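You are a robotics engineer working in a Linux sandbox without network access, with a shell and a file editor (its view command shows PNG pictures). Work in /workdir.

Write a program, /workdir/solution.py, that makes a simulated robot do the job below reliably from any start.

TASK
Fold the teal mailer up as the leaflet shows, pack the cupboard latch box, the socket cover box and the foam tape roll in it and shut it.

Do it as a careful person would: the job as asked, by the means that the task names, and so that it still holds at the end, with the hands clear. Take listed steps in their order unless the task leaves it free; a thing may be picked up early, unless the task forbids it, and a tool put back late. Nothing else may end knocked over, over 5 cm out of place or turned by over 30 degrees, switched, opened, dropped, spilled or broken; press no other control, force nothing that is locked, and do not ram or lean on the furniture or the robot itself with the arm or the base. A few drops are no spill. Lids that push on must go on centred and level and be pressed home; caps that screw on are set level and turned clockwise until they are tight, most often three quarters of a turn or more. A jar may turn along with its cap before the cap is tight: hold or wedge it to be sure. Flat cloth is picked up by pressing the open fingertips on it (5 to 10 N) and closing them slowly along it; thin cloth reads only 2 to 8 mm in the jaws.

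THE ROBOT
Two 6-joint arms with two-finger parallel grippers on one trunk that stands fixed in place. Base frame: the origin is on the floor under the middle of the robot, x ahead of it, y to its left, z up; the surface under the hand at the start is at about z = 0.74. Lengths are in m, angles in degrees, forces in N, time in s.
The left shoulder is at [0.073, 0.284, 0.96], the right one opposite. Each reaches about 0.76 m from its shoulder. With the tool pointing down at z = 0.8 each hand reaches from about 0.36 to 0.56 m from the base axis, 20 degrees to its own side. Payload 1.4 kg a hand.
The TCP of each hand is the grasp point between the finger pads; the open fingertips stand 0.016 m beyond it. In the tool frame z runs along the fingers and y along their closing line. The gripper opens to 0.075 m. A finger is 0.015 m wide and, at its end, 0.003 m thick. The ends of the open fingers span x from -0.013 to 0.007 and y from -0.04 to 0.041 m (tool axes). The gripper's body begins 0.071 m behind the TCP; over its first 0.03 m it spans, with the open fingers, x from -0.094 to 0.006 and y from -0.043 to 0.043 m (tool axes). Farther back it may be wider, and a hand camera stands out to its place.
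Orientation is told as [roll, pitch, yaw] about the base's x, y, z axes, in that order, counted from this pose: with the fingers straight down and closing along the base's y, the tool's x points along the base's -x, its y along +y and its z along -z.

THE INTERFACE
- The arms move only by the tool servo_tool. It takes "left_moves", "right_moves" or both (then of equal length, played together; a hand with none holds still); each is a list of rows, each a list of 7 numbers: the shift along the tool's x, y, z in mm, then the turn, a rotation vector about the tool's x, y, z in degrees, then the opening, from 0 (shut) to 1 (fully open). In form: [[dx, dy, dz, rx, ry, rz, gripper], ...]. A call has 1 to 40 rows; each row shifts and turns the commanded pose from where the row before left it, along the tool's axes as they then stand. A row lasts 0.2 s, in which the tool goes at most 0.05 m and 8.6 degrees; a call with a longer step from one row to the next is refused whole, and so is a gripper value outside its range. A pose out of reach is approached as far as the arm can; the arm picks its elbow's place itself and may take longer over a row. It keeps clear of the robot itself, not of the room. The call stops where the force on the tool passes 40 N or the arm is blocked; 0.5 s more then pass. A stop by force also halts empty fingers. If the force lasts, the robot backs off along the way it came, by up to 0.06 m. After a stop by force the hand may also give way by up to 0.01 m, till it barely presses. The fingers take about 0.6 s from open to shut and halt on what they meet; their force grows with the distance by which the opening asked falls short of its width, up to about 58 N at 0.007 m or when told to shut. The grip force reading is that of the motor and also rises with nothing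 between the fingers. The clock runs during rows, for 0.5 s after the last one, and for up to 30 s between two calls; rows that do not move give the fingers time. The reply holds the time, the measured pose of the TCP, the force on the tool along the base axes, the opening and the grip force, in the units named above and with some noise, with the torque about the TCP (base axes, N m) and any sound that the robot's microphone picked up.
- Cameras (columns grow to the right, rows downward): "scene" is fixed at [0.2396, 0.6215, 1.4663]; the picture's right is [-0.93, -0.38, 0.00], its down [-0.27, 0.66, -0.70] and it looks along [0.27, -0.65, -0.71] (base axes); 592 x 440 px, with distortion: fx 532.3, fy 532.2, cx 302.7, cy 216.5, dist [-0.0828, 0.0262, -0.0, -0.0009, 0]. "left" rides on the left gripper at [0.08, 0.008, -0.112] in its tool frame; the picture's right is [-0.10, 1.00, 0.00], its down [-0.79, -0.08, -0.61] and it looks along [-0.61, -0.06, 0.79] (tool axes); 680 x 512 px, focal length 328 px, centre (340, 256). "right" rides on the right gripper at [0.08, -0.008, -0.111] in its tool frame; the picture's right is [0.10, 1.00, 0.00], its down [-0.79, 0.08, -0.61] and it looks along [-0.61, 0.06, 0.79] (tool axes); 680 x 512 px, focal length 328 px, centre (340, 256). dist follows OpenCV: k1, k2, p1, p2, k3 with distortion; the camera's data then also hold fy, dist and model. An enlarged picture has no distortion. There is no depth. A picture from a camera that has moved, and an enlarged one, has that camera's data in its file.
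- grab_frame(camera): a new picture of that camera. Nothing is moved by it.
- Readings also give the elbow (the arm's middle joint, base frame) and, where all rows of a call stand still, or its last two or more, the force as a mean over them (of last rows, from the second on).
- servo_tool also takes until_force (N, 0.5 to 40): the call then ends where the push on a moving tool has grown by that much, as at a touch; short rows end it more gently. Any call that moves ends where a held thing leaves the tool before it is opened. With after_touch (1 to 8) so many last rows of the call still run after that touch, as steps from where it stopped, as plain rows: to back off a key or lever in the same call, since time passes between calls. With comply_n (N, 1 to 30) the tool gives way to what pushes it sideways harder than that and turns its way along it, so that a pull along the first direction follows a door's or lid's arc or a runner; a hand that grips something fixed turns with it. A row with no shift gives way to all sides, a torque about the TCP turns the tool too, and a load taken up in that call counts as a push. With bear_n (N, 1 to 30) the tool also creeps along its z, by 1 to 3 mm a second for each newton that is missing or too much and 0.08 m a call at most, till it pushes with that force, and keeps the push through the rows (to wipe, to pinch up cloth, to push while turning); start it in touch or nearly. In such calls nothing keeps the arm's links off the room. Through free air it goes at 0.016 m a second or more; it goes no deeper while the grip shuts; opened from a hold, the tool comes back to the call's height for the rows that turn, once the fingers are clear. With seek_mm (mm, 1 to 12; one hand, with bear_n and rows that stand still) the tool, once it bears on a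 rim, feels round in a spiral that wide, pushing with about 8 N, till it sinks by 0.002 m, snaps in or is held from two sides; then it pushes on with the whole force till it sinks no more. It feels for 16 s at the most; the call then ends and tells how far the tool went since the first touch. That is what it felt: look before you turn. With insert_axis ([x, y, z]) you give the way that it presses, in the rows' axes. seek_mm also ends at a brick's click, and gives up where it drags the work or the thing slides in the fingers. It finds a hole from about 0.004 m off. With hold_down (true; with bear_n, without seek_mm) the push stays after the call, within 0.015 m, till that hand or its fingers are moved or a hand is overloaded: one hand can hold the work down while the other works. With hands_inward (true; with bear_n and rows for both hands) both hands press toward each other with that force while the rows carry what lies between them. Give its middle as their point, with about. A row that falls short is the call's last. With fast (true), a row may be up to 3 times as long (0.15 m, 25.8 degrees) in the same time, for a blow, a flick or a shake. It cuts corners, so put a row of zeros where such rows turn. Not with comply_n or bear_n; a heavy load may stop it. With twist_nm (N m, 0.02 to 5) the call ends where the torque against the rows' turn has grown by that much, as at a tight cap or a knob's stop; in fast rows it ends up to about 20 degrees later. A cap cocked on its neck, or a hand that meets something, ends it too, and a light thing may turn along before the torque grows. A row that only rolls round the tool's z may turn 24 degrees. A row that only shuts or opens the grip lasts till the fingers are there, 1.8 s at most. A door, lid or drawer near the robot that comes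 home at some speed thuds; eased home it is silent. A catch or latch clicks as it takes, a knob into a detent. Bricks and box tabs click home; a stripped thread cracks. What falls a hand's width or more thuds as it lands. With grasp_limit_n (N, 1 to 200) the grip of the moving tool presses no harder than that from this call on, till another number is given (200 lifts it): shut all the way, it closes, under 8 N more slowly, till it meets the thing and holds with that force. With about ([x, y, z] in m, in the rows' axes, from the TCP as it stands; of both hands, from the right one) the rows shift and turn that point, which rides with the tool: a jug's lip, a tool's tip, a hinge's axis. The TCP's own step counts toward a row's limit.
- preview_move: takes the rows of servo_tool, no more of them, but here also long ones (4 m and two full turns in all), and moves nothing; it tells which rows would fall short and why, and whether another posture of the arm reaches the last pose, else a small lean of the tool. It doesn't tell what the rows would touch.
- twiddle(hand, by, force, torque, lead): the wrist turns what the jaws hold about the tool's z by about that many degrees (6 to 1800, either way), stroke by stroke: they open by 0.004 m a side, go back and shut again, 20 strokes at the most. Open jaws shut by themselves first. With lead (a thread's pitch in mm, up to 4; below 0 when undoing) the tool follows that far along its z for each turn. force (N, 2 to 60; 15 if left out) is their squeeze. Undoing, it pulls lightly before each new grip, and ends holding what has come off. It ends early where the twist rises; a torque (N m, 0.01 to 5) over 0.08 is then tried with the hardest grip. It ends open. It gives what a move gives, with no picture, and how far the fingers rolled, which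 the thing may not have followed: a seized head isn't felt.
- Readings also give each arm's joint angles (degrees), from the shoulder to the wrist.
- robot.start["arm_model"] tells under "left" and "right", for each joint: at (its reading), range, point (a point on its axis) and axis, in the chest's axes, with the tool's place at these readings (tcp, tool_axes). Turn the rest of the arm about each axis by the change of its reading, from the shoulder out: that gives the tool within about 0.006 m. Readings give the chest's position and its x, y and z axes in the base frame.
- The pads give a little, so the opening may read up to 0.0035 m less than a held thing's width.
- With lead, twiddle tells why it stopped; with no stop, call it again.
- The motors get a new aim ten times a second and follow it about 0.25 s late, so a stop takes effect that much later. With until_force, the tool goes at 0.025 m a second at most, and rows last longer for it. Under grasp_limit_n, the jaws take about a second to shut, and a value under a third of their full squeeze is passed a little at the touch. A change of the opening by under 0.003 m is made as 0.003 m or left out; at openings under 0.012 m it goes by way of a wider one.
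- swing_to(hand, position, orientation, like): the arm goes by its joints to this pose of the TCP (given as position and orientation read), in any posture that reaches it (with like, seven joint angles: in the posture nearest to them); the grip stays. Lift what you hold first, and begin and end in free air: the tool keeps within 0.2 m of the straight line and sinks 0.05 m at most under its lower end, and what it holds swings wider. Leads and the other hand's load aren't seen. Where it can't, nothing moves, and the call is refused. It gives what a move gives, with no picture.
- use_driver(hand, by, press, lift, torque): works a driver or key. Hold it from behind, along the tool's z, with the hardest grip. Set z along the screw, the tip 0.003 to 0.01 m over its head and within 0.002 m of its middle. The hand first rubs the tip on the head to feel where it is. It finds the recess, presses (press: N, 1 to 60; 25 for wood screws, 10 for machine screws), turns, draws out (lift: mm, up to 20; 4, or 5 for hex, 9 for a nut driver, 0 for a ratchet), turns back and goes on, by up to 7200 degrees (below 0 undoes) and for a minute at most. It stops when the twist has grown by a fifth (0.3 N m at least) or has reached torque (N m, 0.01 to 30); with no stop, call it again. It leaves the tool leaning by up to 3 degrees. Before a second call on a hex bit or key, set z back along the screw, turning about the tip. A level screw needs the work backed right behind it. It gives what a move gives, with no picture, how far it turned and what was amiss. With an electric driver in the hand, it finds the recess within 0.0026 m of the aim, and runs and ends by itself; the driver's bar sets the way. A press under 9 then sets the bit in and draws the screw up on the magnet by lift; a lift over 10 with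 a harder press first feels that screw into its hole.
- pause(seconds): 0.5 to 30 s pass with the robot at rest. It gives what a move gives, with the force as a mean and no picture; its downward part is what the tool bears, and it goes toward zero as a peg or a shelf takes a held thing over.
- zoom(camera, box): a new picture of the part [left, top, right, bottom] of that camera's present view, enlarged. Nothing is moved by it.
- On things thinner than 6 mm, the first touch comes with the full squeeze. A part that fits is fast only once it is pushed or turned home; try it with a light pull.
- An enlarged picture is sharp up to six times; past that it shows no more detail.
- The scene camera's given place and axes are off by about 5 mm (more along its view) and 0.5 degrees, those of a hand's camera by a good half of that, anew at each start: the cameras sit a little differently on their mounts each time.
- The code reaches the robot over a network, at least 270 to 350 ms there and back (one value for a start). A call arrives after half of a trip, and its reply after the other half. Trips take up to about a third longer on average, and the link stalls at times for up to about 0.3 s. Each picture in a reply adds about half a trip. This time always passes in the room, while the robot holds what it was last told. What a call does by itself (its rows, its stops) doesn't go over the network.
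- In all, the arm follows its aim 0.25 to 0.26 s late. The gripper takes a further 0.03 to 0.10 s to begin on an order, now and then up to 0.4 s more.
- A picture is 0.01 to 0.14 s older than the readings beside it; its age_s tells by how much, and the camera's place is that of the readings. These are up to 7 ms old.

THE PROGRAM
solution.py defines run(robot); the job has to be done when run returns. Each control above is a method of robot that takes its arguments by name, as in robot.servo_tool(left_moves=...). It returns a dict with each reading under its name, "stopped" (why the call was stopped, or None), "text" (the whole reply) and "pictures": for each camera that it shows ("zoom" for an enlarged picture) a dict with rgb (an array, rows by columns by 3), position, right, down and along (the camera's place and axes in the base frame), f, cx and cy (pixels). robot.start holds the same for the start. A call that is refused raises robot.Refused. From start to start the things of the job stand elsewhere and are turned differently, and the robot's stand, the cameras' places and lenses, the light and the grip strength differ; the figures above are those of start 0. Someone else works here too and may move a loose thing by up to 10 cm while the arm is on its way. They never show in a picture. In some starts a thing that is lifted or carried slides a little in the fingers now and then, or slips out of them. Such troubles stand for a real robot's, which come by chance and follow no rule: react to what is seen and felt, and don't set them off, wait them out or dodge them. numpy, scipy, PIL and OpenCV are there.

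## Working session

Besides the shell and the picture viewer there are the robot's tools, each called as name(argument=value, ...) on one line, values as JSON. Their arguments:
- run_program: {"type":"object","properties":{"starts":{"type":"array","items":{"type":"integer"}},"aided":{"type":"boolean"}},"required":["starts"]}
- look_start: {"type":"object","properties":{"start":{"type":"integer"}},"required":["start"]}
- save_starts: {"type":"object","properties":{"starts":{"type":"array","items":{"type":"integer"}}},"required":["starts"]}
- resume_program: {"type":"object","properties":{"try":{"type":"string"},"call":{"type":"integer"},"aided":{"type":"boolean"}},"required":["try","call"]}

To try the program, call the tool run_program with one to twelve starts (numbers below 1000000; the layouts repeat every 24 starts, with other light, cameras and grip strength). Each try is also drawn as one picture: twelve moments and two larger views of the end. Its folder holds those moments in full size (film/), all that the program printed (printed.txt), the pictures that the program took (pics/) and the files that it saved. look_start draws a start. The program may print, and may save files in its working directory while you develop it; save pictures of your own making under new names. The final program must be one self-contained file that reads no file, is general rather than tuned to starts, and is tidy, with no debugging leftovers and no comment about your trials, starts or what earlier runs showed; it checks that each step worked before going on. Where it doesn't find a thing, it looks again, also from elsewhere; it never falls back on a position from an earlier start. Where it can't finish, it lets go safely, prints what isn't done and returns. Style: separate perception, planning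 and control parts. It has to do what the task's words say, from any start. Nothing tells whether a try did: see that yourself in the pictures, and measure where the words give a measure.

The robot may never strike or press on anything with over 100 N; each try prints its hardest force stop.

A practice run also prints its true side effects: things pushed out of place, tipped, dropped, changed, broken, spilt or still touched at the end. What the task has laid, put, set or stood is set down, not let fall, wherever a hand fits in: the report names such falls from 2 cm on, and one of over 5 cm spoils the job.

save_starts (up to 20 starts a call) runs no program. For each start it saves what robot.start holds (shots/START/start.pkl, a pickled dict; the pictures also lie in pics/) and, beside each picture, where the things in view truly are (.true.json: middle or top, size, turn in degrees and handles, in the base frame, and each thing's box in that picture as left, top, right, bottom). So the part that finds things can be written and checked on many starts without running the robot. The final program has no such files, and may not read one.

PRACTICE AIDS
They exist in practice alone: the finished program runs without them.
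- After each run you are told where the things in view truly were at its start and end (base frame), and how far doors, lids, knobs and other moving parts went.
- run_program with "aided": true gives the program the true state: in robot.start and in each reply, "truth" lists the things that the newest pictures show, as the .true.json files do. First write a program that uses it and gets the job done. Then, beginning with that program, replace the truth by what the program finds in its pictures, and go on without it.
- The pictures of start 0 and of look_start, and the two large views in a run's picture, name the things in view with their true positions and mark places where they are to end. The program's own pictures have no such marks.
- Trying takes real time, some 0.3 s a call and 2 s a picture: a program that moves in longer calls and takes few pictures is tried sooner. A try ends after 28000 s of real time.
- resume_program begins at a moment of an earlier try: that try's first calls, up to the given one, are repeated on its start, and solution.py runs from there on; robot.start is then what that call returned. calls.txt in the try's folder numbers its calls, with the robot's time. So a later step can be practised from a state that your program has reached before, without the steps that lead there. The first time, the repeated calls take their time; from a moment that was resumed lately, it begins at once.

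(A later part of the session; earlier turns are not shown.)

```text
truly, at the start (base frame, m): teal mailer middle [0.367, -0.043, 0.741], turned -97.0 degrees; cupboard latch box middle [0.329, 0.315, 0.749], turned 162.0 degrees; teal mailer inside top [0.371, -0.043, 0.743], turned -97.0 degrees; socket cover box middle [0.368, -0.39, 0.748], turned -82.0 degrees; foam tape roll middle [0.534, -0.428, 0.748], turned 135.0 degrees; teal mailer left front ear middle [0.292, 0.081, 0.741], turned to -0.0 degrees (shut 90.0, open 0.0); teal mailer front wall middle [0.277, -0.032, 0.741], turned to 0.0 degrees (shut 90.0, open 0.0); teal mailer left outer wall middle [0.382, 0.086, 0.741], turned to -0.0 degrees (shut 90.0, open 0.0); teal mailer left wall top middle [0.387, 0.126, 0.741], turned to 0.0 degrees (shut 90.0, open 0.0); teal mailer right inner wall middle [0.342, -0.25, 0.741], turned to 0.0 degrees (shut 90.0, open 0.0); teal mailer right wall top middle [0.347, -0.212, 0.741], turned to 0.0 degrees (shut 90.0, open 0.0); teal mailer right outer wall middle [0.351, -0.172, 0.741], turned to -0.0 degrees (shut 90.0, open 0.0); teal mailer left inner wall middle [0.392, 0.165, 0.741], turned to 0.0 degrees (shut 90.0, open 0.0); teal mailer right front ear middle [0.265, -0.145, 0.741], turned to -0.0 degrees (shut 90.0, open 0.0); teal mailer right back ear middle [0.442, -0.167, 0.741], turned to 0.0 degrees (shut 90.0, open 0.0); teal mailer left back ear middle [0.469, 0.06, 0.741], turned to 0.0 degrees (shut 90.0, open 0.0)
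truly, at the end (base frame, m): teal mailer middle [0.405, 0.002, 0.741], turned -92.0 degrees; cupboard latch box middle [0.405, -0.003, 0.752], turned 87.0 degrees; socket cover box middle [0.406, 0.003, 0.769], turned 88.0 degrees; foam tape roll middle [0.407, 0.0, 0.786], turned -137.0 degrees; teal mailer right wall top middle [0.402, -0.089, 0.815], turned to 90.4 degrees (shut 90.0, open 0.0); teal mailer left wall top middle [0.408, 0.092, 0.815], turned to 90.2 degrees (shut 90.0, open 0.0); teal mailer right outer wall middle [0.402, -0.092, 0.778], turned to 89.6 degrees (shut 90.0, open 0.0); teal mailer left front ear middle [0.378, 0.092, 0.777], turned to 90.0 degrees (shut 90.0, open 0.0); teal mailer left outer wall middle [0.409, 0.095, 0.778], turned to 89.7 degrees (shut 90.0, open 0.0); teal mailer right inner wall middle [0.403, -0.085, 0.779], turned to 89.1 degrees (shut 90.0, open 0.0); teal mailer right lid wing middle [0.405, -0.076, 0.786], turned to 98.6 degrees (shut 90.0, open 0.0); teal mailer left inner wall middle [0.408, 0.088, 0.779], turned to 89.2 degrees (shut 90.0, open 0.0); teal mailer left lid wing middle [0.41, 0.08, 0.785], turned to 97.2 degrees (shut 90.0, open 0.0); teal mailer lid middle [0.406, 0.002, 0.812], turned to 91.5 degrees (shut 90.0, open 0.0); teal mailer front wall middle [0.351, 0.003, 0.778], turned to 89.4 degrees (shut 90.0, open 0.0); teal mailer tuck flap middle [0.354, 0.003, 0.777], turned to 88.2 degrees (shut 90.0, open 0.0)
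truly, parts that move: teal mailer left front ear turns from 90 (shut) to 0 (open) degrees: -0 at the start, -25.3 to 165.8 on the way, 90 at the end; teal mailer front wall turns from 90 (shut) to 0 (open) degrees: 0 at the start, 0 to 147.4 on the way, 89.4 at the end; teal mailer left outer wall turns from 90 (shut) to 0 (open) degrees: -0 at the start, -0 to 90.3 on the way, 89.7 at the end; teal mailer left wall top turns from 90 (shut) to 0 (open) degrees: 0 at the start, -0.1 to 91.2 on the way, 90.2 at the end; teal mailer right inner wall turns from 90 (shut) to 0 (open) degrees: 0 at the start, -0.1 to 112 on the way, 89.1 at the end; teal mailer right wall top turns from 90 (shut) to 0 (open) degrees: 0 at the start, -0.1 to 91.8 on the way, 90.4 at the end; teal mailer right outer wall turns from 90 (shut) to 0 (open) degrees: -0 at the start, -0 to 90.2 on the way, 89.6 at the end; teal mailer left inner wall turns from 90 (shut) to 0 (open) degrees: 0 at the start, -0.1 to 110.5 on the way, 89.2 at the end
The mailer is folded, packed and shut.

start 175: the program ran to its end; ended at 1147 s after 721 calls; force stops 0; side effects: none; picture: runs/085_start175/film.png
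truly, at the start (base frame, m): teal mailer middle [0.429, -0.135, 0.741], turned -151.0 degrees; cupboard latch box middle [0.437, 0.241, 0.749], turned -150.0 degrees; teal mailer inside top [0.431, -0.138, 0.743], turned -151.0 degrees; socket cover box middle [0.269, -0.389, 0.748], turned -3.0 degrees; foam tape roll middle [0.451, -0.472, 0.748], turned -57.0 degrees; teal mailer right lid wing middle [0.42, -0.344, 0.741], turned to 0.0 degrees (shut 90.0, open 0.0); teal mailer right back ear middle [0.372, -0.268, 0.741], turned to 0.0 degrees (shut 90.0, open 0.0); teal mailer right front ear middle [0.286, -0.112, 0.741], turned to -0.0 degrees (shut 90.0, open 0.0); teal mailer front wall middle [0.385, -0.056, 0.741], turned to 0.0 degrees (shut 90.0, open 0.0); teal mailer right outer wall middle [0.315, -0.198, 0.741], turned to -0.0 degrees (shut 90.0, open 0.0); teal mailer right wall top middle [0.28, -0.217, 0.741], turned to 0.0 degrees (shut 90.0, open 0.0); teal mailer lid middle [0.516, -0.292, 0.741], turned to -0.0 degrees (shut 90.0, open 0.0); teal mailer right inner wall middle [0.246, -0.236, 0.741], turned to 0.0 degrees (shut 90.0, open 0.0); teal mailer back wall middle [0.473, -0.214, 0.741], turned to -0.0 degrees (shut 90.0, open 0.0); teal mailer tuck flap middle [0.557, -0.366, 0.741], turned to -0.0 degrees (shut 90.0, open 0.0); teal mailer left front ear middle [0.486, -0.002, 0.741], turned to -0.0 degrees (shut 90.0, open 0.0)
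truly, at the end (base frame, m): teal mailer middle [0.4, 0.009, 0.741], turned -86.0 degrees; cupboard latch box middle [0.402, 0.008, 0.752], turned 94.0 degrees; socket cover box middle [0.401, 0.015, 0.769], turned 94.0 degrees; foam tape roll middle [0.404, 0.011, 0.786], turned 37.0 degrees; teal mailer left wall top middle [0.394, 0.098, 0.815], turned to 90.1 degrees (shut 90.0, open 0.0); teal mailer left outer wall middle [0.394, 0.102, 0.778], turned to 89.6 degrees (shut 90.0, open 0.0); teal mailer right wall top middle [0.407, -0.081, 0.815], turned to 89.6 degrees (shut 90.0, open 0.0); teal mailer left front ear middle [0.364, 0.096, 0.777], turned to 90.0 degrees (shut 90.0, open 0.0); teal mailer left lid wing middle [0.397, 0.087, 0.786], turned to 98.4 degrees (shut 90.0, open 0.0); teal mailer right front ear middle [0.377, -0.084, 0.777], turned to 89.5 degrees (shut 90.0, open 0.0); teal mailer right outer wall middle [0.407, -0.085, 0.778], turned to 89.6 degrees (shut 90.0, open 0.0); teal mailer right inner wall middle [0.407, -0.078, 0.779], turned to 89.8 degrees (shut 90.0, open 0.0); teal mailer right lid wing middle [0.408, -0.069, 0.786], turned to 99.8 degrees (shut 90.0, open 0.0); teal mailer right back ear middle [0.436, -0.079, 0.776], turned to 89.5 degrees (shut 90.0, open 0.0); teal mailer lid middle [0.401, 0.009, 0.812], turned to 91.5 degrees (shut 90.0, open 0.0); teal mailer front wall middle [0.346, 0.005, 0.778], turned to 89.4 degrees (shut 90.0, open 0.0)
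truly, parts that move: teal mailer right lid wing turns from 90 (shut) to 0 (open) degrees: 0 at the start, 0 to 167.9 on the way, 99.8 at the end; teal mailer right back ear turns from 90 (shut) to 0 (open) degrees: 0 at the start, -23.2 to 159.1 on the way, 89.5 at the end; teal mailer right front ear turns from 90 (shut) to 0 (open) degrees: -0 at the start, -20.1 to 164 on the way, 89.5 at the end; teal mailer front wall turns from 90 (shut) to 0 (open) degrees: 0 at the start, -0.4 to 145.5 on the way, 89.4 at the end; teal mailer right outer wall turns from 90 (shut) to 0 (open) degrees: -0 at the start, -0 to 90.3 on the way, 89.6 at the end; teal mailer right wall top turns from 90 (shut) to 0 (open) degrees: 0 at the start, -0.1 to 90.9 on the way, 89.6 at the end; teal mailer lid turns from 90 (shut) to 0 (open) degrees: -0 at the start, -11.3 to 91.5 on the way, 91.5 at the end; teal mailer right inner wall turns from 90 (shut) to 0 (open) degrees: 0 at the start, -0.1 to 107.4 on the way, 89.8 at the end
The mailer is folded, packed and shut.

start 176: the program ran to its end; ended at 1182 s after 772 calls; force stops 1, the hardest at 40 N; side effects: none; picture: runs/085_start176/film.png
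truly, at the start (base frame, m): teal mailer middle [0.338, -0.077, 0.741], turned -113.0 degrees; cupboard latch box middle [0.374, 0.323, 0.749], turned -86.0 degrees; teal mailer inside top [0.342, -0.079, 0.743], turned -113.0 degrees; socket cover box middle [0.646, -0.38, 0.748], turned -23.0 degrees; foam tape roll middle [0.426, -0.379, 0.748], turned 160.0 degrees; teal mailer left front ear middle [0.302, 0.063, 0.741], turned to -0.0 degrees (shut 90.0, open 0.0); teal mailer front wall middle [0.255, -0.041, 0.741], turned to -0.0 degrees (shut 90.0, open 0.0); teal mailer left outer wall middle [0.39, 0.042, 0.741], turned to -0.0 degrees (shut 90.0, open 0.0); teal mailer right back ear middle [0.375, -0.217, 0.741], turned to 0.0 degrees (shut 90.0, open 0.0); teal mailer right outer wall middle [0.287, -0.196, 0.741], turned to -0.0 degrees (shut 90.0, open 0.0); teal mailer right wall top middle [0.271, -0.233, 0.741], turned to 0.0 degrees (shut 90.0, open 0.0); teal mailer left wall top middle [0.406, 0.079, 0.741], turned to 0.0 degrees (shut 90.0, open 0.0); teal mailer right inner wall middle [0.255, -0.269, 0.741], turned to 0.0 degrees (shut 90.0, open 0.0); teal mailer left inner wall middle [0.421, 0.115, 0.741], turned to 0.0 degrees (shut 90.0, open 0.0); teal mailer right lid wing middle [0.459, -0.248, 0.741], turned to 0.0 degrees (shut 90.0, open 0.0); teal mailer right front ear middle [0.211, -0.146, 0.741], turned to -0.0 degrees (shut 90.0, open 0.0)
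truly, at the end (base frame, m): teal mailer middle [0.394, -0.001, 0.741], turned -89.0 degrees; cupboard latch box middle [0.394, -0.006, 0.752], turned 89.0 degrees; socket cover box middle [0.395, 0.001, 0.769], turned 90.0 degrees; foam tape roll middle [0.393, -0.001, 0.786], turned -144.0 degrees; teal mailer left wall top middle [0.393, 0.089, 0.815], turned to 88.7 degrees (shut 90.0, open 0.0); teal mailer right wall top middle [0.395, -0.091, 0.815], turned to 90.3 degrees (shut 90.0, open 0.0); teal mailer right front ear middle [0.365, -0.092, 0.777], turned to 89.5 degrees (shut 90.0, open 0.0); teal mailer left outer wall middle [0.393, 0.092, 0.778], turned to 89.6 degrees (shut 90.0, open 0.0); teal mailer left front ear middle [0.363, 0.088, 0.777], turned to 90.0 degrees (shut 90.0, open 0.0); teal mailer right outer wall middle [0.395, -0.095, 0.778], turned to 89.6 degrees (shut 90.0, open 0.0); teal mailer left inner wall middle [0.393, 0.085, 0.779], turned to 90.7 degrees (shut 90.0, open 0.0); teal mailer right inner wall middle [0.395, -0.088, 0.779], turned to 89.1 degrees (shut 90.0, open 0.0); teal mailer left lid wing middle [0.395, 0.077, 0.786], turned to 97.8 degrees (shut 90.0, open 0.0); teal mailer right lid wing middle [0.397, -0.08, 0.785], turned to 96.8 degrees (shut 90.0, open 0.0); teal mailer lid middle [0.394, -0.001, 0.812], turned to 91.4 degrees (shut 90.0, open 0.0); teal mailer front wall middle [0.34, -0.002, 0.778], turned to 89.4 degrees (shut 90.0, open 0.0)
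truly, parts that move: teal mailer left front ear turns from 90 (shut) to 0 (open) degrees: -0 at the start, -23.8 to 166.3 on the way, 90 at the end; teal mailer front wall turns from 90 (shut) to 0 (open) degrees: -0 at the start, -0 to 146.9 on the way, 89.4 at the end; teal mailer left outer wall turns from 90 (shut) to 0 (open) degrees: -0 at the start, -0 to 90.4 on the way, 89.6 at the end; teal mailer right back ear turns from 90 (shut) to 0 (open) degrees: 0 at the start, -21.8 to 158.8 on the way, 89.5 at the end; teal mailer right outer wall turns from 90 (shut) to 0 (open) degrees: -0 at the start, -0 to 90.3 on the way, 89.6 at the end; teal mailer right wall top turns from 90 (shut) to 0 (open) degrees: 0 at the start, -0.2 to 91.6 on the way, 90.3 at the end; teal mailer left wall top turns from 90 (shut) to 0 (open) degrees: 0 at the start, 0 to 89.7 on the way, 88.7 at the end; teal mailer right inner wall turns from 90 (shut) to 0 (open) degrees: 0 at the start, -0.1 to 112.5 on the way, 89.1 at the end
The mailer is folded, packed and shut.

start 177: the program ran to its end; ended at 1187 s after 774 calls; force stops 1, the hardest at 40 N; side effects: none; picture: runs/085_start177/film.png
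truly, at the start (base frame, m): teal mailer middle [0.438, -0.071, 0.741], turned -89.0 degrees; cupboard latch box middle [0.394, 0.411, 0.749], turned 21.0 degrees; teal mailer inside top [0.442, -0.071, 0.743], turned -89.0 degrees; socket cover box middle [0.618, -0.295, 0.748], turned -68.0 degrees; foam tape roll middle [0.293, -0.255, 0.748], turned -163.0 degrees; teal mailer right front ear middle [0.351, -0.186, 0.741], turned to -0.0 degrees (shut 90.0, open 0.0); teal mailer right outer wall middle [0.44, -0.201, 0.741], turned to -0.0 degrees (shut 90.0, open 0.0); teal mailer right wall top middle [0.441, -0.241, 0.741], turned to 0.0 degrees (shut 90.0, open 0.0); teal mailer front wall middle [0.347, -0.073, 0.741], turned to -0.0 degrees (shut 90.0, open 0.0); teal mailer right inner wall middle [0.442, -0.28, 0.741], turned to 0.0 degrees (shut 90.0, open 0.0); teal mailer left front ear middle [0.346, 0.041, 0.741], turned to -0.0 degrees (shut 90.0, open 0.0); teal mailer right back ear middle [0.529, -0.183, 0.741], turned to 0.0 degrees (shut 90.0, open 0.0); teal mailer left outer wall middle [0.435, 0.059, 0.741], turned to -0.0 degrees (shut 90.0, open 0.0); teal mailer left wall top middle [0.434, 0.099, 0.741], turned to 0.0 degrees (shut 90.0, open 0.0); teal mailer left inner wall middle [0.434, 0.138, 0.741], turned to 0.0 degrees (shut 90.0, open 0.0); teal mailer back wall middle [0.528, -0.069, 0.741], turned to -0.0 degrees (shut 90.0, open 0.0)
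truly, at the end (base frame, m): teal mailer middle [0.406, 0.0, 0.741], turned -88.0 degrees; cupboard latch box middle [0.406, 0.0, 0.752], turned -91.0 degrees; socket cover box middle [0.407, 0.002, 0.769], turned -88.0 degrees; foam tape roll middle [0.407, 0.002, 0.786], turned -72.0 degrees; teal mailer left wall top middle [0.402, 0.09, 0.815], turned to 89.1 degrees (shut 90.0, open 0.0); teal mailer right wall top middle [0.409, -0.09, 0.815], turned to 88.8 degrees (shut 90.0, open 0.0); teal mailer left outer wall middle [0.402, 0.094, 0.778], turned to 89.7 degrees (shut 90.0, open 0.0); teal mailer left front ear middle [0.372, 0.089, 0.777], turned to 90.0 degrees (shut 90.0, open 0.0); teal mailer right front ear middle [0.379, -0.091, 0.777], turned to 89.5 degrees (shut 90.0, open 0.0); teal mailer right outer wall middle [0.409, -0.093, 0.778], turned to 89.6 degrees (shut 90.0, open 0.0); teal mailer left lid wing middle [0.405, 0.079, 0.786], turned to 98.0 degrees (shut 90.0, open 0.0); teal mailer right inner wall middle [0.409, -0.086, 0.779], turned to 90.6 degrees (shut 90.0, open 0.0); teal mailer right lid wing middle [0.411, -0.078, 0.786], turned to 98.3 degrees (shut 90.0, open 0.0); teal mailer right back ear middle [0.438, -0.089, 0.776], turned to 89.5 degrees (shut 90.0, open 0.0); teal mailer lid middle [0.406, 0.0, 0.812], turned to 91.5 degrees (shut 90.0, open 0.0); teal mailer front wall middle [0.351, -0.002, 0.778], turned to 89.4 degrees (shut 90.0, open 0.0)
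truly, parts that move: teal mailer right front ear turns from 90 (shut) to 0 (open) degrees: -0 at the start, -27.8 to 163.6 on the way, 89.5 at the end; teal mailer right outer wall turns from 90 (shut) to 0 (open) degrees: -0 at the start, -0 to 90.3 on the way, 89.6 at the end; teal mailer right wall top turns from 90 (shut) to 0 (open) degrees: 0 at the start, -0.2 to 90.8 on the way, 88.8 at the end; teal mailer front wall turns from 90 (shut) to 0 (open) degrees: -0 at the start, -0 to 148.6 on the way, 89.4 at the end; teal mailer right inner wall turns from 90 (shut) to 0 (open) degrees: 0 at the start, -0.1 to 110.9 on the way, 90.6 at the end; teal mailer left front ear turns from 90 (shut) to 0 (open) degrees: -0 at the start, -27.8 to 165.2 on the way, 90 at the end; teal mailer right back ear turns from 90 (shut) to 0 (open) degrees: 0 at the start, -20.6 to 160.5 on the way, 89.5 at the end; teal mailer left outer wall turns from 90 (shut) to 0 (open) degrees: -0 at the start, -0 to 90.3 on the way, 89.7 at the end
The mailer is folded, packed and shut.
```

```bash
cd /workdir; ls runs | tail -15; ls runs/085_start168; cat runs/085_start168/printed.txt; cmp solution.py /tmp/final_085.py && echo same; wc -l solution.py src/*.py
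```

```text
084_start157
084_start159
084_start163
085_start166
085_start167
085_start168
085_start169
085_start170
085_start171
085_start172
085_start173
085_start174
085_start175
085_start176
085_start177
calls.txt
film
film.png
pics
printed.txt
solution.py
Stopped: could not pack the cupboard latch box. Not done: pack the things; fold the tuck flap; fold the lid's wings; shut the lid.
same
  2767 solution.py
   295 src/ctl.py
   174 src/geo.py
   957 src/job.py
   173 src/model.py
   346 src/moves.py
   200 src/plan.py
   145 src/push.py
   477 src/see.py
  5534 total
```

```bash
cd /workdir; tail -120 runs/085_start168/calls.txt | cut -c1-220; ls runs/085_start168/pics | tail -40
```

```text
693 1212.0 s preview_move
694 1214.7 s servo_tool
695 1215.3 s grab_frame
696 1216.0 s preview_move
697 1218.5 s servo_tool
698 1218.9 s grab_frame
699 1219.6 s zoom
700 1220.3 s grab_frame
701 1221.4 s grab_frame
702 1222.0 s zoom
703 1222.8 s grab_frame
704 1224.5 s preview_move
705 1231.0 s servo_tool
706 1231.3 s grab_frame
707 1232.5 s preview_move
708 1239.1 s servo_tool
709 1240.0 s preview_move
710 1246.0 s servo_tool
711 1246.4 s grab_frame
712 1247.1 s grab_frame
713 1248.1 s preview_move
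714 1254.2 s servo_tool
715 1254.7 s preview_move
716 1256.2 s servo_tool
717 1256.6 s grab_frame
718 1257.2 s preview_move
719 1262.2 s servo_tool
720 1262.6 s grab_frame
721 1263.2 s preview_move
722 1267.7 s servo_tool
723 1268.2 s grab_frame
724 1268.8 s preview_move
725 1271.6 s servo_tool
726 1272.0 s grab_frame
727 1272.8 s preview_move
728 1275.2 s servo_tool
729 1275.6 s grab_frame
730 1276.2 s zoom
731 1276.9 s grab_frame
732 1278.3 s preview_move
733 1284.4 s servo_tool
734 1284.8 s grab_frame
735 1286.0 s preview_move
736 1292.2 s servo_tool
737 1293.2 s preview_move
738 1299.7 s servo_tool
739 1300.1 s grab_frame
740 1300.8 s grab_frame
741 1301.9 s preview_move
742 1308.4 s servo_tool
743 1308.8 s preview_move
744 1310.4 s servo_tool
745 1310.9 s grab_frame
746 1311.5 s preview_move
747 1316.3 s servo_tool
748 1316.7 s grab_frame
749 1317.3 s preview_move
750 1321.9 s servo_tool
751 1322.3 s grab_frame
752 1322.9 s preview_move
753 1325.6 s servo_tool
754 1326.1 s grab_frame
755 1326.9 s preview_move
756 1329.3 s servo_tool
757 1329.8 s grab_frame
758 1330.5 s zoom
759 1331.0 s grab_frame
760 1332.6 s preview_move
761 1339.1 s servo_tool
762 1339.6 s grab_frame
763 1340.7 s preview_move
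764 1347.2 s servo_tool
765 1348.0 s preview_move
766 1354.2 s servo_tool
767 1354.6 s grab_frame
768 1355.3 s grab_frame
769 1356.2 s preview_move
770 1362.4 s servo_tool
771 1362.8 s preview_move
772 1364.4 s servo_tool
773 1364.8 s grab_frame
774 1365.4 s preview_move
775 1370.4 s servo_tool
776 1370.8 s grab_frame
777 1371.4 s preview_move
778 1375.8 s servo_tool
779 1376.4 s grab_frame
780 1377.1 s preview_move
781 1379.9 s servo_tool
782 1380.3 s grab_frame
783 1381.1 s preview_move
784 1383.4 s servo_tool
785 1383.8 s grab_frame
786 1384.4 s zoom
787 1385.0 s grab_frame
788 1386.3 s preview_move
789 1392.5 s servo_tool
790 1392.8 s grab_frame
791 1393.8 s preview_move
792 1400.0 s servo_tool
793 1400.7 s preview_move
794 1407.2 s servo_tool
795 1407.6 s grab_frame
796 1408.3 s grab_frame
797 1409.3 s preview_move
798 1415.9 s servo_tool
799 1416.4 s preview_move
800 1418.0 s servo_tool
801 1418.5 s grab_frame
802 1419.1 s preview_move
803 1424.0 s servo_tool
804 1424.6 s grab_frame
805 1425.2 s preview_move
806 1429.7 s servo_tool
807 1430.1 s grab_frame
808 1430.8 s preview_move
809 1433.6 s servo_tool
810 1434.1 s grab_frame
811 1434.8 s preview_move
812 1437.1 s servo_tool
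810_left.json
810_left.png
811_zoom.json
811_zoom.png
812_right.json
812_right.png
815_left.json
815_left.png
820_right.json
820_right.png
821_scene.json
821_scene.png
826_left.json
826_left.png
829_left.json
829_left.png
832_left.json
832_left.png
835_left.json
835_left.png
838_left.json
838_left.png
839_zoom.json
839_zoom.png
840_right.json
840_right.png
843_right.json
843_right.png
848_left.json
848_left.png
849_scene.json
849_scene.png
854_right.json
854_right.png
857_right.json
857_right.png
860_right.json
860_right.png
863_right.json
863_right.png
```

View /workdir/runs/085_start168/film.png

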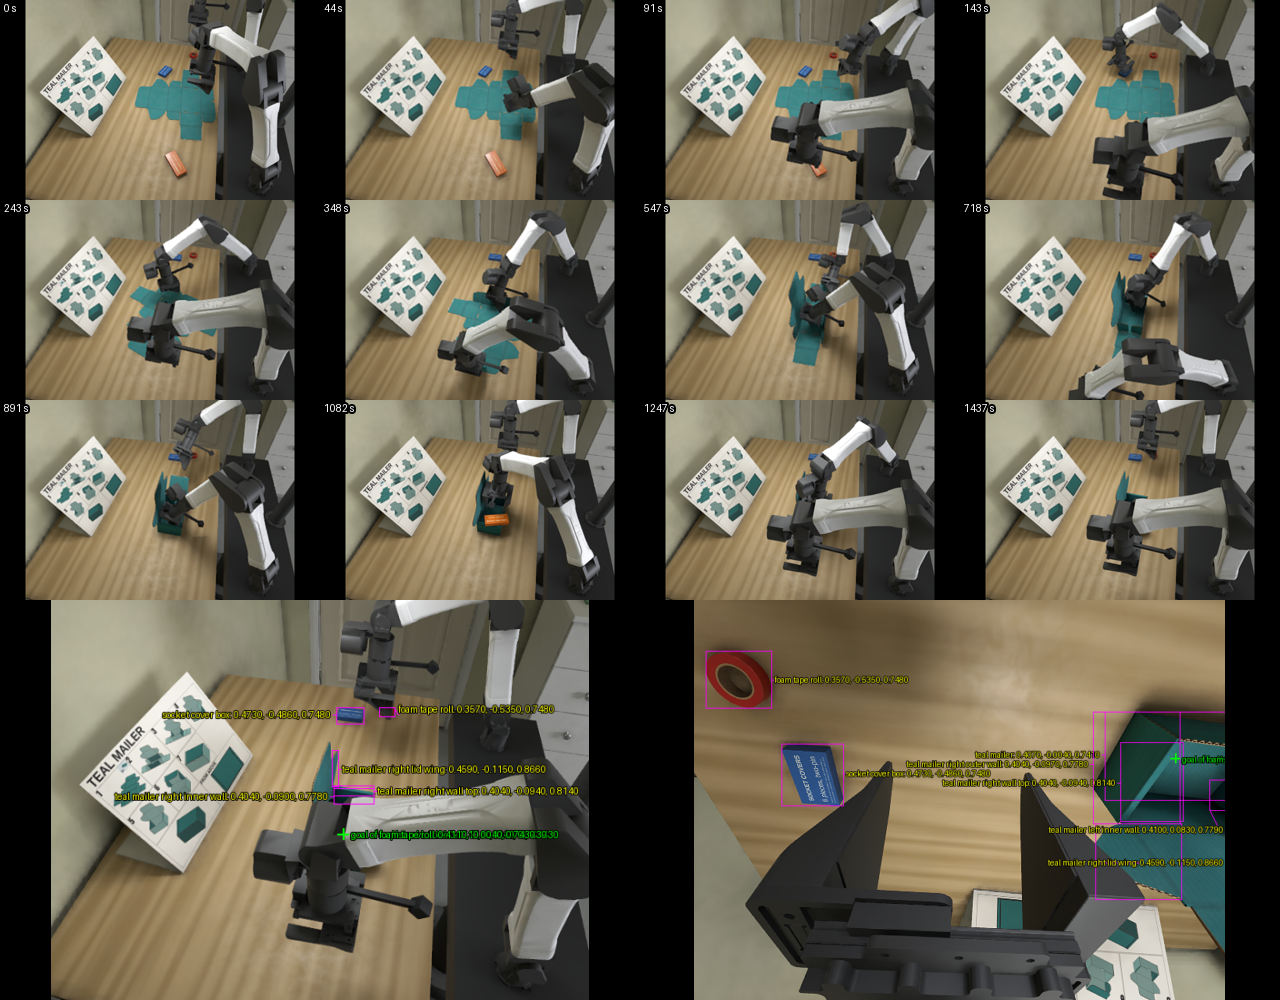

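```bash
cd /workdir; grep -n "class \|    def " src/job.py; sed -n '/^class Handler/,/^class Folder/p' src/job.py
```

```text
6:class Survey:
9:    def __init__(self, rig):
12:    def first_sight(self):
22:    def calibrate(self):
52:    def side_views(self, hand):
59:    def ground_for(self, item):
67:    def map_table(self):
75:    def search(self, item):
98:class Bench:
101:    def __init__(self, rig):
106:    def mailer(self):
109:    def expect(self, folds):
115:    def settle(self, folds):
121:    def doubt(self):
125:    def more_views(self, hand):
140:    def look(self, hand, least=2):
151:    def placed(self, hand, point):
156:    def play(self, paths, step=15.0, rest=0):
159:    def go(self, hand, point):
164:    def approach(self, hand, point):
171:    def press(self, hand, points, force, most, slack=5.0):
183:    def clear(self, *hands):
188:    def hold(self, hand, kind, force=None):
201:    def pinch(self, hand, kind, tool_for, opening, retreat, down=0.0):
211:    def free(self, hand):
221:    def draw_back(self, hand):
231:    def back_off(self):
242:    def recover(self):
252:    def ensure(self, what, done, action, tries=3):
264:    def carry(self, goal, distance, angle):
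266:        def reach(hand, pinch):
267:            def reachable(place):
273:        def merit(choice):
279:        def slide(_):
296:        def arrived():
301:    def centre(self):
306:    def lean_lid_back(self, hand, goal, expected):
317:class Handler:
320:    def __init__(self, bench, survey):
324:    def others(self, item):
327:    def hand_for(self, item):
330:    def grasp_for(self, item, loose):
333:    def sight(self, item, hand, radius=150.0):
342:    def is_poised(self, item, hand, grasp, height, tolerance):
354:    def hover(self, item, loose):
374:    def withdraw(self, hand):
380:    def pick(self, item, hand, grasp):
389:    def check_grip(self, item, hand):
393:    def release(self, hand, opening):
397:    def set_down(self, hand, tool):
402:    def park(self, item):
413:    def empty_hands(self, item):
424:    def set_aside(self, item):
435:    def clear_table(self):
440:    def put_in(self, item, level):
459:    def is_inside(self, item, level):
471:    def pack(self):
491:class Folder:
494:    def __init__(self, bench):
499:    def mailer(self):
503:    def lid_hand(self):
507:    def lay_sideways(self):
511:        def arrived():
514:        def drag(_):
528:    def edge_height(self, name, point):
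531:    def raise_front(self):
535:        def advance(attempt):
556:    def work_place(self, y, yaw):
562:    def raise_back(self):
566:        def advance(attempt):
592:    def set_wall(self, wall, hand, yaw):
597:        def bend(_):
612:        def upright():
617:    def set_walls(self):
623:    def face_robot(self):
627:    def fold_ears(self, hands=HANDS[::-1]):
633:            def fold(attempt):
648:    def straighten_walls(self, hand):
663:class SideWall:
666:    def __init__(self, folder, hand):
671:    def mailer(self):
675:    def rolled(self):
679:    def slope(self):
684:    def stands(self):
688:    def locked(self):
692:    def lift(self, attempt):
702:    def swing(self):
713:    def coax(self):
723:    def press(self, opening, squeeze, force):
728:    def seat(self):
738:    def lock(self, rounds):
754:    def expect_rolled(self, held):
759:    def roll(self):
776:    def make_way(self):
786:    def advance(self, attempt):
800:    def note_lock(self):
804:    def make(self):
810:class Closer:
813:    def __init__(self, bench):
817:    def mailer(self):
820:    def fold_flap(self):
823:        def fold(attempt):
837:    def fold_wings(self):
842:            def fold(attempt):
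859:    def press_lid(self, hand, radius, angles):
867:    def tuck(self, hand):
882:    def is_tucked(self):
887:    def shut(self):
890:        def advance(_):
909:class Job:
910:    def __init__(self, robot):
916:    def steps(self):
934:    def attempt(self, step):
944:    def carry_out(self):
class Handler:
    """Picking the things up and setting them down."""

    def __init__(self, bench, survey):
        self.bench, self.survey, self.rig, self.room = bench, survey, bench.rig, bench.room
        self.items, self.packed, self.taken_at = self.room.items, [], None

    def others(self, item):
        return [thing for thing in self.items if thing is not item] + [self.room.mailer]

    def hand_for(self, item):
        return "left" if item.place[1, 3] > 0 else "right"

    def grasp_for(self, item, loose):
        return choose_grasp(self.rig[self.hand_for(item)], item, item.place, self.others(item), loose)

    def sight(self, item, hand, radius=150.0):
        """Update a thing's place from this hand's camera; False if it is not near where it was."""
        view, level = self.rig.view(hand), item.place[2, 3] - TABLE_Z
        seen = find_item(item, [view], np.linalg.norm(plan_points(level) - item.place[:3, 3], axis=2) < radius, level)
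        if seen is not None:
            turns = round((heading(item.place) - heading(seen)) / 180)
            item.place = fit_item(item, view, seen @ pose(turn("z", 0 if item.round else 180 * turns)))
        return seen is not None

    def is_poised(self, item, hand, grasp, height, tolerance):
        """Whether the hand is at this height over the thing as it now lies, and can go straight on to the grasp."""
        arm = self.rig[hand]
        if not self.sight(item, hand):
            self.withdraw(hand)
            self.survey.search(item)
            return False
        near = np.all(np.less(gap(arm.aim, backed(item.place @ grasp, height)), tolerance))
        if near and not self.rig.accepts(hand, item.place @ grasp):
            arm.refused.append(item.place @ grasp)
        return near and can_grasp(arm, item.place @ grasp)

    def hover(self, item, loose):
        """Bring a hand close over a thing, wherever it has got to; returns the hand and the grasp."""
        for _ in range(8):
            hand, grasp = self.hand_for(item), self.grasp_for(item, loose)
            if grasp is None:
                raise OutOfReach(f"the {item.name} is out of reach")
            if abs(item.place[1, 3]) < 250:
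                self.bench.clear(other(hand))
            try:
                self.rig.travel(hand, backed(item.place @ grasp, 70), OPEN)
            except OutOfReach:
                self.rig[hand].refused.append(item.place @ grasp)
                continue
            if self.is_poised(item, hand, grasp, 70, (18, 10)):
                self.rig.move({hand: [backed(item.place @ grasp, 24)]}, step=15)
                if self.is_poised(item, hand, grasp, 24, (10, 8)):
                    return hand, grasp
                self.withdraw(hand)
        raise Trouble(f"the {item.name} cannot be located")

    def withdraw(self, hand):
        """Draw a hand that is low over the table back along its fingers."""
        tool = self.rig[hand].aim
        if tool[2, 3] < TABLE_Z + 65:
            self.rig.move({hand: [backed(tool, TABLE_Z + 90 - tool[2, 3])]}, step=20)

    def pick(self, item, hand, grasp):
        tool = self.taken_at = item.place @ grasp
        self.rig.move({hand: [tool]}, step=8)
        if not item.size[1] - 12 < self.rig.grip(hand, 0, 14 if item.round else 25) < item.size[1] + 6:
            raise Trouble(f"the {item.name} is not in the fingers")
        self.rig[hand].load = apply(inverse(grasp), item.hull)
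        self.rig.move({hand: [shifted(tool, (0, 0, 40))]}, step=15)
        self.check_grip(item, hand)

    def check_grip(self, item, hand):
        if self.rig[hand].width < item.size[1] - 12:
            raise Trouble(f"the {item.name} has slipped out of the fingers")

    def release(self, hand, opening):
        self.rig.grip(hand, opening)
        self.rig[hand].load = np.zeros((0, 3))

    def set_down(self, hand, tool):
        self.rig.move({hand: [shifted(tool, (0, 0, 10)), tool, Waypoint(tool, (0, 0, -2))]}, step=12)
        self.release(hand, OPEN)
        self.rig.move({hand: [tool, backed(tool, 70)]}, step=25)

    def park(self, item):
        hand, grasp = self.hover(item, loose=True)
        place = parking_place(self.rig[hand], item, grasp, self.others(item), self.room)
        self.pick(item, hand, grasp)
        self.rig.travel(hand, shifted(place @ grasp, (0, 0, 40)))
        self.check_grip(item, hand)
        item.place = place
        self.set_down(hand, place @ grasp)
        if not self.sight(item, hand, 90):
            raise Trouble(f"the {item.name} is not where it was set down")

    def empty_hands(self, item):
        """After a mishap: a thing that is still held goes back to where it was taken."""
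        for hand in HANDS:
            arm = self.rig[hand]
            if len(arm.load) and arm.width > item.size[1] - 12:
                self.rig.travel(hand, shifted(self.taken_at, (0, 0, 40)))
                self.set_down(hand, self.taken_at)
            elif len(arm.load) or arm.tool[2, 3] < TABLE_Z + 65:
                self.release(hand, max(arm.width, item.size[1] + 8))
                self.withdraw(hand)

    def set_aside(self, item):
        for _ in range(4):
            if np.abs(apply(item.place, item.hull)[:, 1]).min() > 420 and self.grasp_for(item, loose=False) is not None:
                return
            try:
                return self.park(item)
            except Trouble:
                self.empty_hands(item)
                self.survey.search(item)
        raise Trouble(f"could not set the {item.name} aside")

    def clear_table(self):
        """The outermost thing goes first, until the blank has room to be turned and folded."""
        for item in sorted(self.items, key=lambda item: -abs(item.place[1, 3])):
            self.set_aside(item)

    def put_in(self, item, level):
        bench = self.bench
        try:
            hand, grasp = self.hover(item, loose=False)
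        except OutOfReach:
            self.park(item)
            hand, grasp = self.hover(item, loose=False)
        self.pick(item, hand, grasp)
        way_in, lowering = packing_path(level)
        bench.clear(other(hand))
        bench.go(hand, way_in[0])
        self.check_grip(item, hand)
        bench.look(hand)
        bench.play({hand: way_in[1:]}, step=20)
        self.check_grip(item, hand)
        bench.play({hand: lowering}, step=10, rest=1)
        self.release(hand, item.size[1] + 8)
        bench.play({hand: [lowering[1]] + way_in[:0:-1]}, step=15)

    def is_inside(self, item, level):
        """Whether a look into the tray, with either hand's camera, shows the thing there."""
        first, before, tray = self.hand_for(item), item.place, self.room.mailer.place
        for hand in (first, other(first)):
            self.bench.clear(other(hand))
            self.bench.go(hand, OVER_TRAY)
            item.place = tray @ pose(turn("z", 90), (0, 0, level))
            if self.sight(item, hand, 70) and np.all(np.abs(apply(inverse(tray), item.place[:3, 3])[:2]) < (40, 70)):
                return True
        item.place = before
        return False

    def pack(self):
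        """The things are stacked in the middle, where the wings and the flap will not meet them."""
        self.bench.clear()
        for item in self.items[len(self.packed):]:
            level = CARD + sum(thing.size[2] for thing in self.packed)
            for _ in range(4):
                try:
                    self.bench.centre()
                    self.put_in(item, level)
                except Trouble:
                    self.empty_hands(item)
                    self.bench.recover()
                if self.is_inside(item, level):
                    break
                self.survey.search(item)
            else:
                raise Trouble(f"could not pack the {item.name}")
            self.packed.append(item)


class Folder:
```

```bash
cd /workdir; awk '$2>985 && $2<1100' runs/085_start168/calls.txt | cut -c1-200; ls runs/085_start168/pics | grep png | awk -F_ '$1>570 && $1<700' | tr '\n' ' '; cat dev/m.py; sed -n '/^def packing_path/,/^def /p' src/moves.py; grep -n "OVER_TRAY" src/*.py
```

```text
572 987.1 s servo_tool
573 987.5 s grab_frame
574 989.9 s preview_move
575 993.9 s servo_tool
576 995.4 s servo_tool
577 995.8 s preview_move
578 997.0 s servo_tool
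579 998.5 s servo_tool
580 998.9 s preview_move
581 1000.9 s servo_tool
582 1001.3 s preview_move
583 1003.6 s servo_tool
584 1004.8 s swing_to
585 1005.3 s grab_frame
586 1006.0 s zoom
587 1006.6 s grab_frame
588 1008.1 s preview_move
589 1014.8 s servo_tool
590 1015.2 s grab_frame
591 1016.6 s preview_move
592 1023.2 s servo_tool
593 1023.7 s preview_move
594 1029.1 s servo_tool
595 1030.2 s swing_to
596 1030.6 s grab_frame
597 1031.3 s grab_frame
598 1032.0 s preview_move
599 1037.4 s servo_tool
600 1037.8 s preview_move
601 1039.3 s servo_tool
602 1039.6 s grab_frame
603 1040.3 s preview_move
604 1045.2 s servo_tool
605 1045.7 s grab_frame
606 1046.4 s preview_move
607 1050.9 s servo_tool
608 1051.3 s grab_frame
609 1052.0 s preview_move
610 1054.7 s servo_tool
611 1055.1 s grab_frame
612 1056.1 s preview_move
613 1058.4 s servo_tool
614 1058.8 s grab_frame
615 1059.5 s zoom
616 1060.1 s grab_frame
617 1061.1 s preview_move
618 1066.6 s servo_tool
619 1067.1 s grab_frame
620 1067.8 s preview_move
621 1073.1 s servo_tool
622 1074.1 s preview_move
623 1080.7 s servo_tool
624 1081.0 s grab_frame
625 1081.7 s grab_frame
626 1082.7 s preview_move
627 1089.3 s servo_tool
628 1089.8 s preview_move
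629 1091.3 s servo_tool
630 1091.7 s grab_frame
631 1092.3 s preview_move
632 1097.2 s servo_tool
633 1097.6 s grab_frame
634 1098.2 s preview_move
593_right.png 594_zoom.png 604_left.png 608_left.png 617_left.png 618_zoom.png 619_right.png 622_left.png 625_left.png 638_left.png 639_zoom.png 640_right.png 643_left.png 649_right.png 650_scene.png 655_left.png 658_left.png 661_left.png 664_left.png 667_left.png 668_zoom.png 669_right.png 672_right.png 677_left.png 678_scene.png 683_right.png 686_right.png 689_right.png 692_right.png 695_left.png 696_zoom.png 697_right.png """montage: python3 dev/m.py RUN cols scale name..."""
import sys,glob,os
from PIL import Image,ImageDraw
run=sys.argv[1]
run=sorted(glob.glob('runs/*'),key=lambda s:int(os.path.basename(s).split('_')[0]))[-1] if run=='-' else glob.glob(f'runs/{run}*')[0]
cols=int(sys.argv[2]); sc=float(sys.argv[3])
fs=[]
for n in sys.argv[4:]:
    if ':' in n:
        a,b=n.split(':'); al=sorted(glob.glob(f'{run}/pics/*.png'),key=lambda s:int(os.path.basename(s).split('_')[0])); fs+=al[int(a) if a else None:int(b) if b else None]
    elif n.isdigit(): fs+=sorted(glob.glob(f'{run}/pics/{int(n):03d}_*.png'))
    else: fs+=sorted(glob.glob(f'{run}/{n}'))
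ims=[Image.open(f).convert('RGB') for f in fs]
w=int(max(i.width for i in ims)*sc); h=int(max(i.height for i in ims)*sc)
out=Image.new('RGB',(w*cols,h*((len(ims)+cols-1)//cols)))
for k,(f,i) in enumerate(zip(fs,ims)):
    i=i.resize((int(i.width*sc),int(i.height*sc)),Image.LANCZOS).point(lambda v:int(255*(v/255)**0.75)); ImageDraw.Draw(i).text((3,3),os.path.basename(f)[:-4],fill='yellow'); out.paste(i,(w*(k%cols),h*(k//cols)))
out.save('dev/a.png'); print(run,len(fs))
def packing_path(level):
    """A thing held squarely goes in from the side, clear of the lid, and down onto a level: way in, lowering."""
    def at(x, y, z):
        return Waypoint(fingertip((x, y, z + GRASP_HEIGHT), lean(-90, 0, 3)))

    return ([at(-25, 150, 105), at(-15, 0, 95), at(2, 0, 85)],
            [at(2, 0, level + 10), at(2, 0, level), at(2, 0, level)._replace(push=(0, 0, -2))])


OVER_TRAY = Waypoint(fingertip((-8, 20, 95), lean(-90, 0, 3)))


def lid_frame(mailer, angle=None):
src/job.py:464:            self.bench.go(hand, OVER_TRAY)
src/moves.py:264:OVER_TRAY = Waypoint(fingertip((-8, 20, 95), lean(-90, 0, 3)))
```

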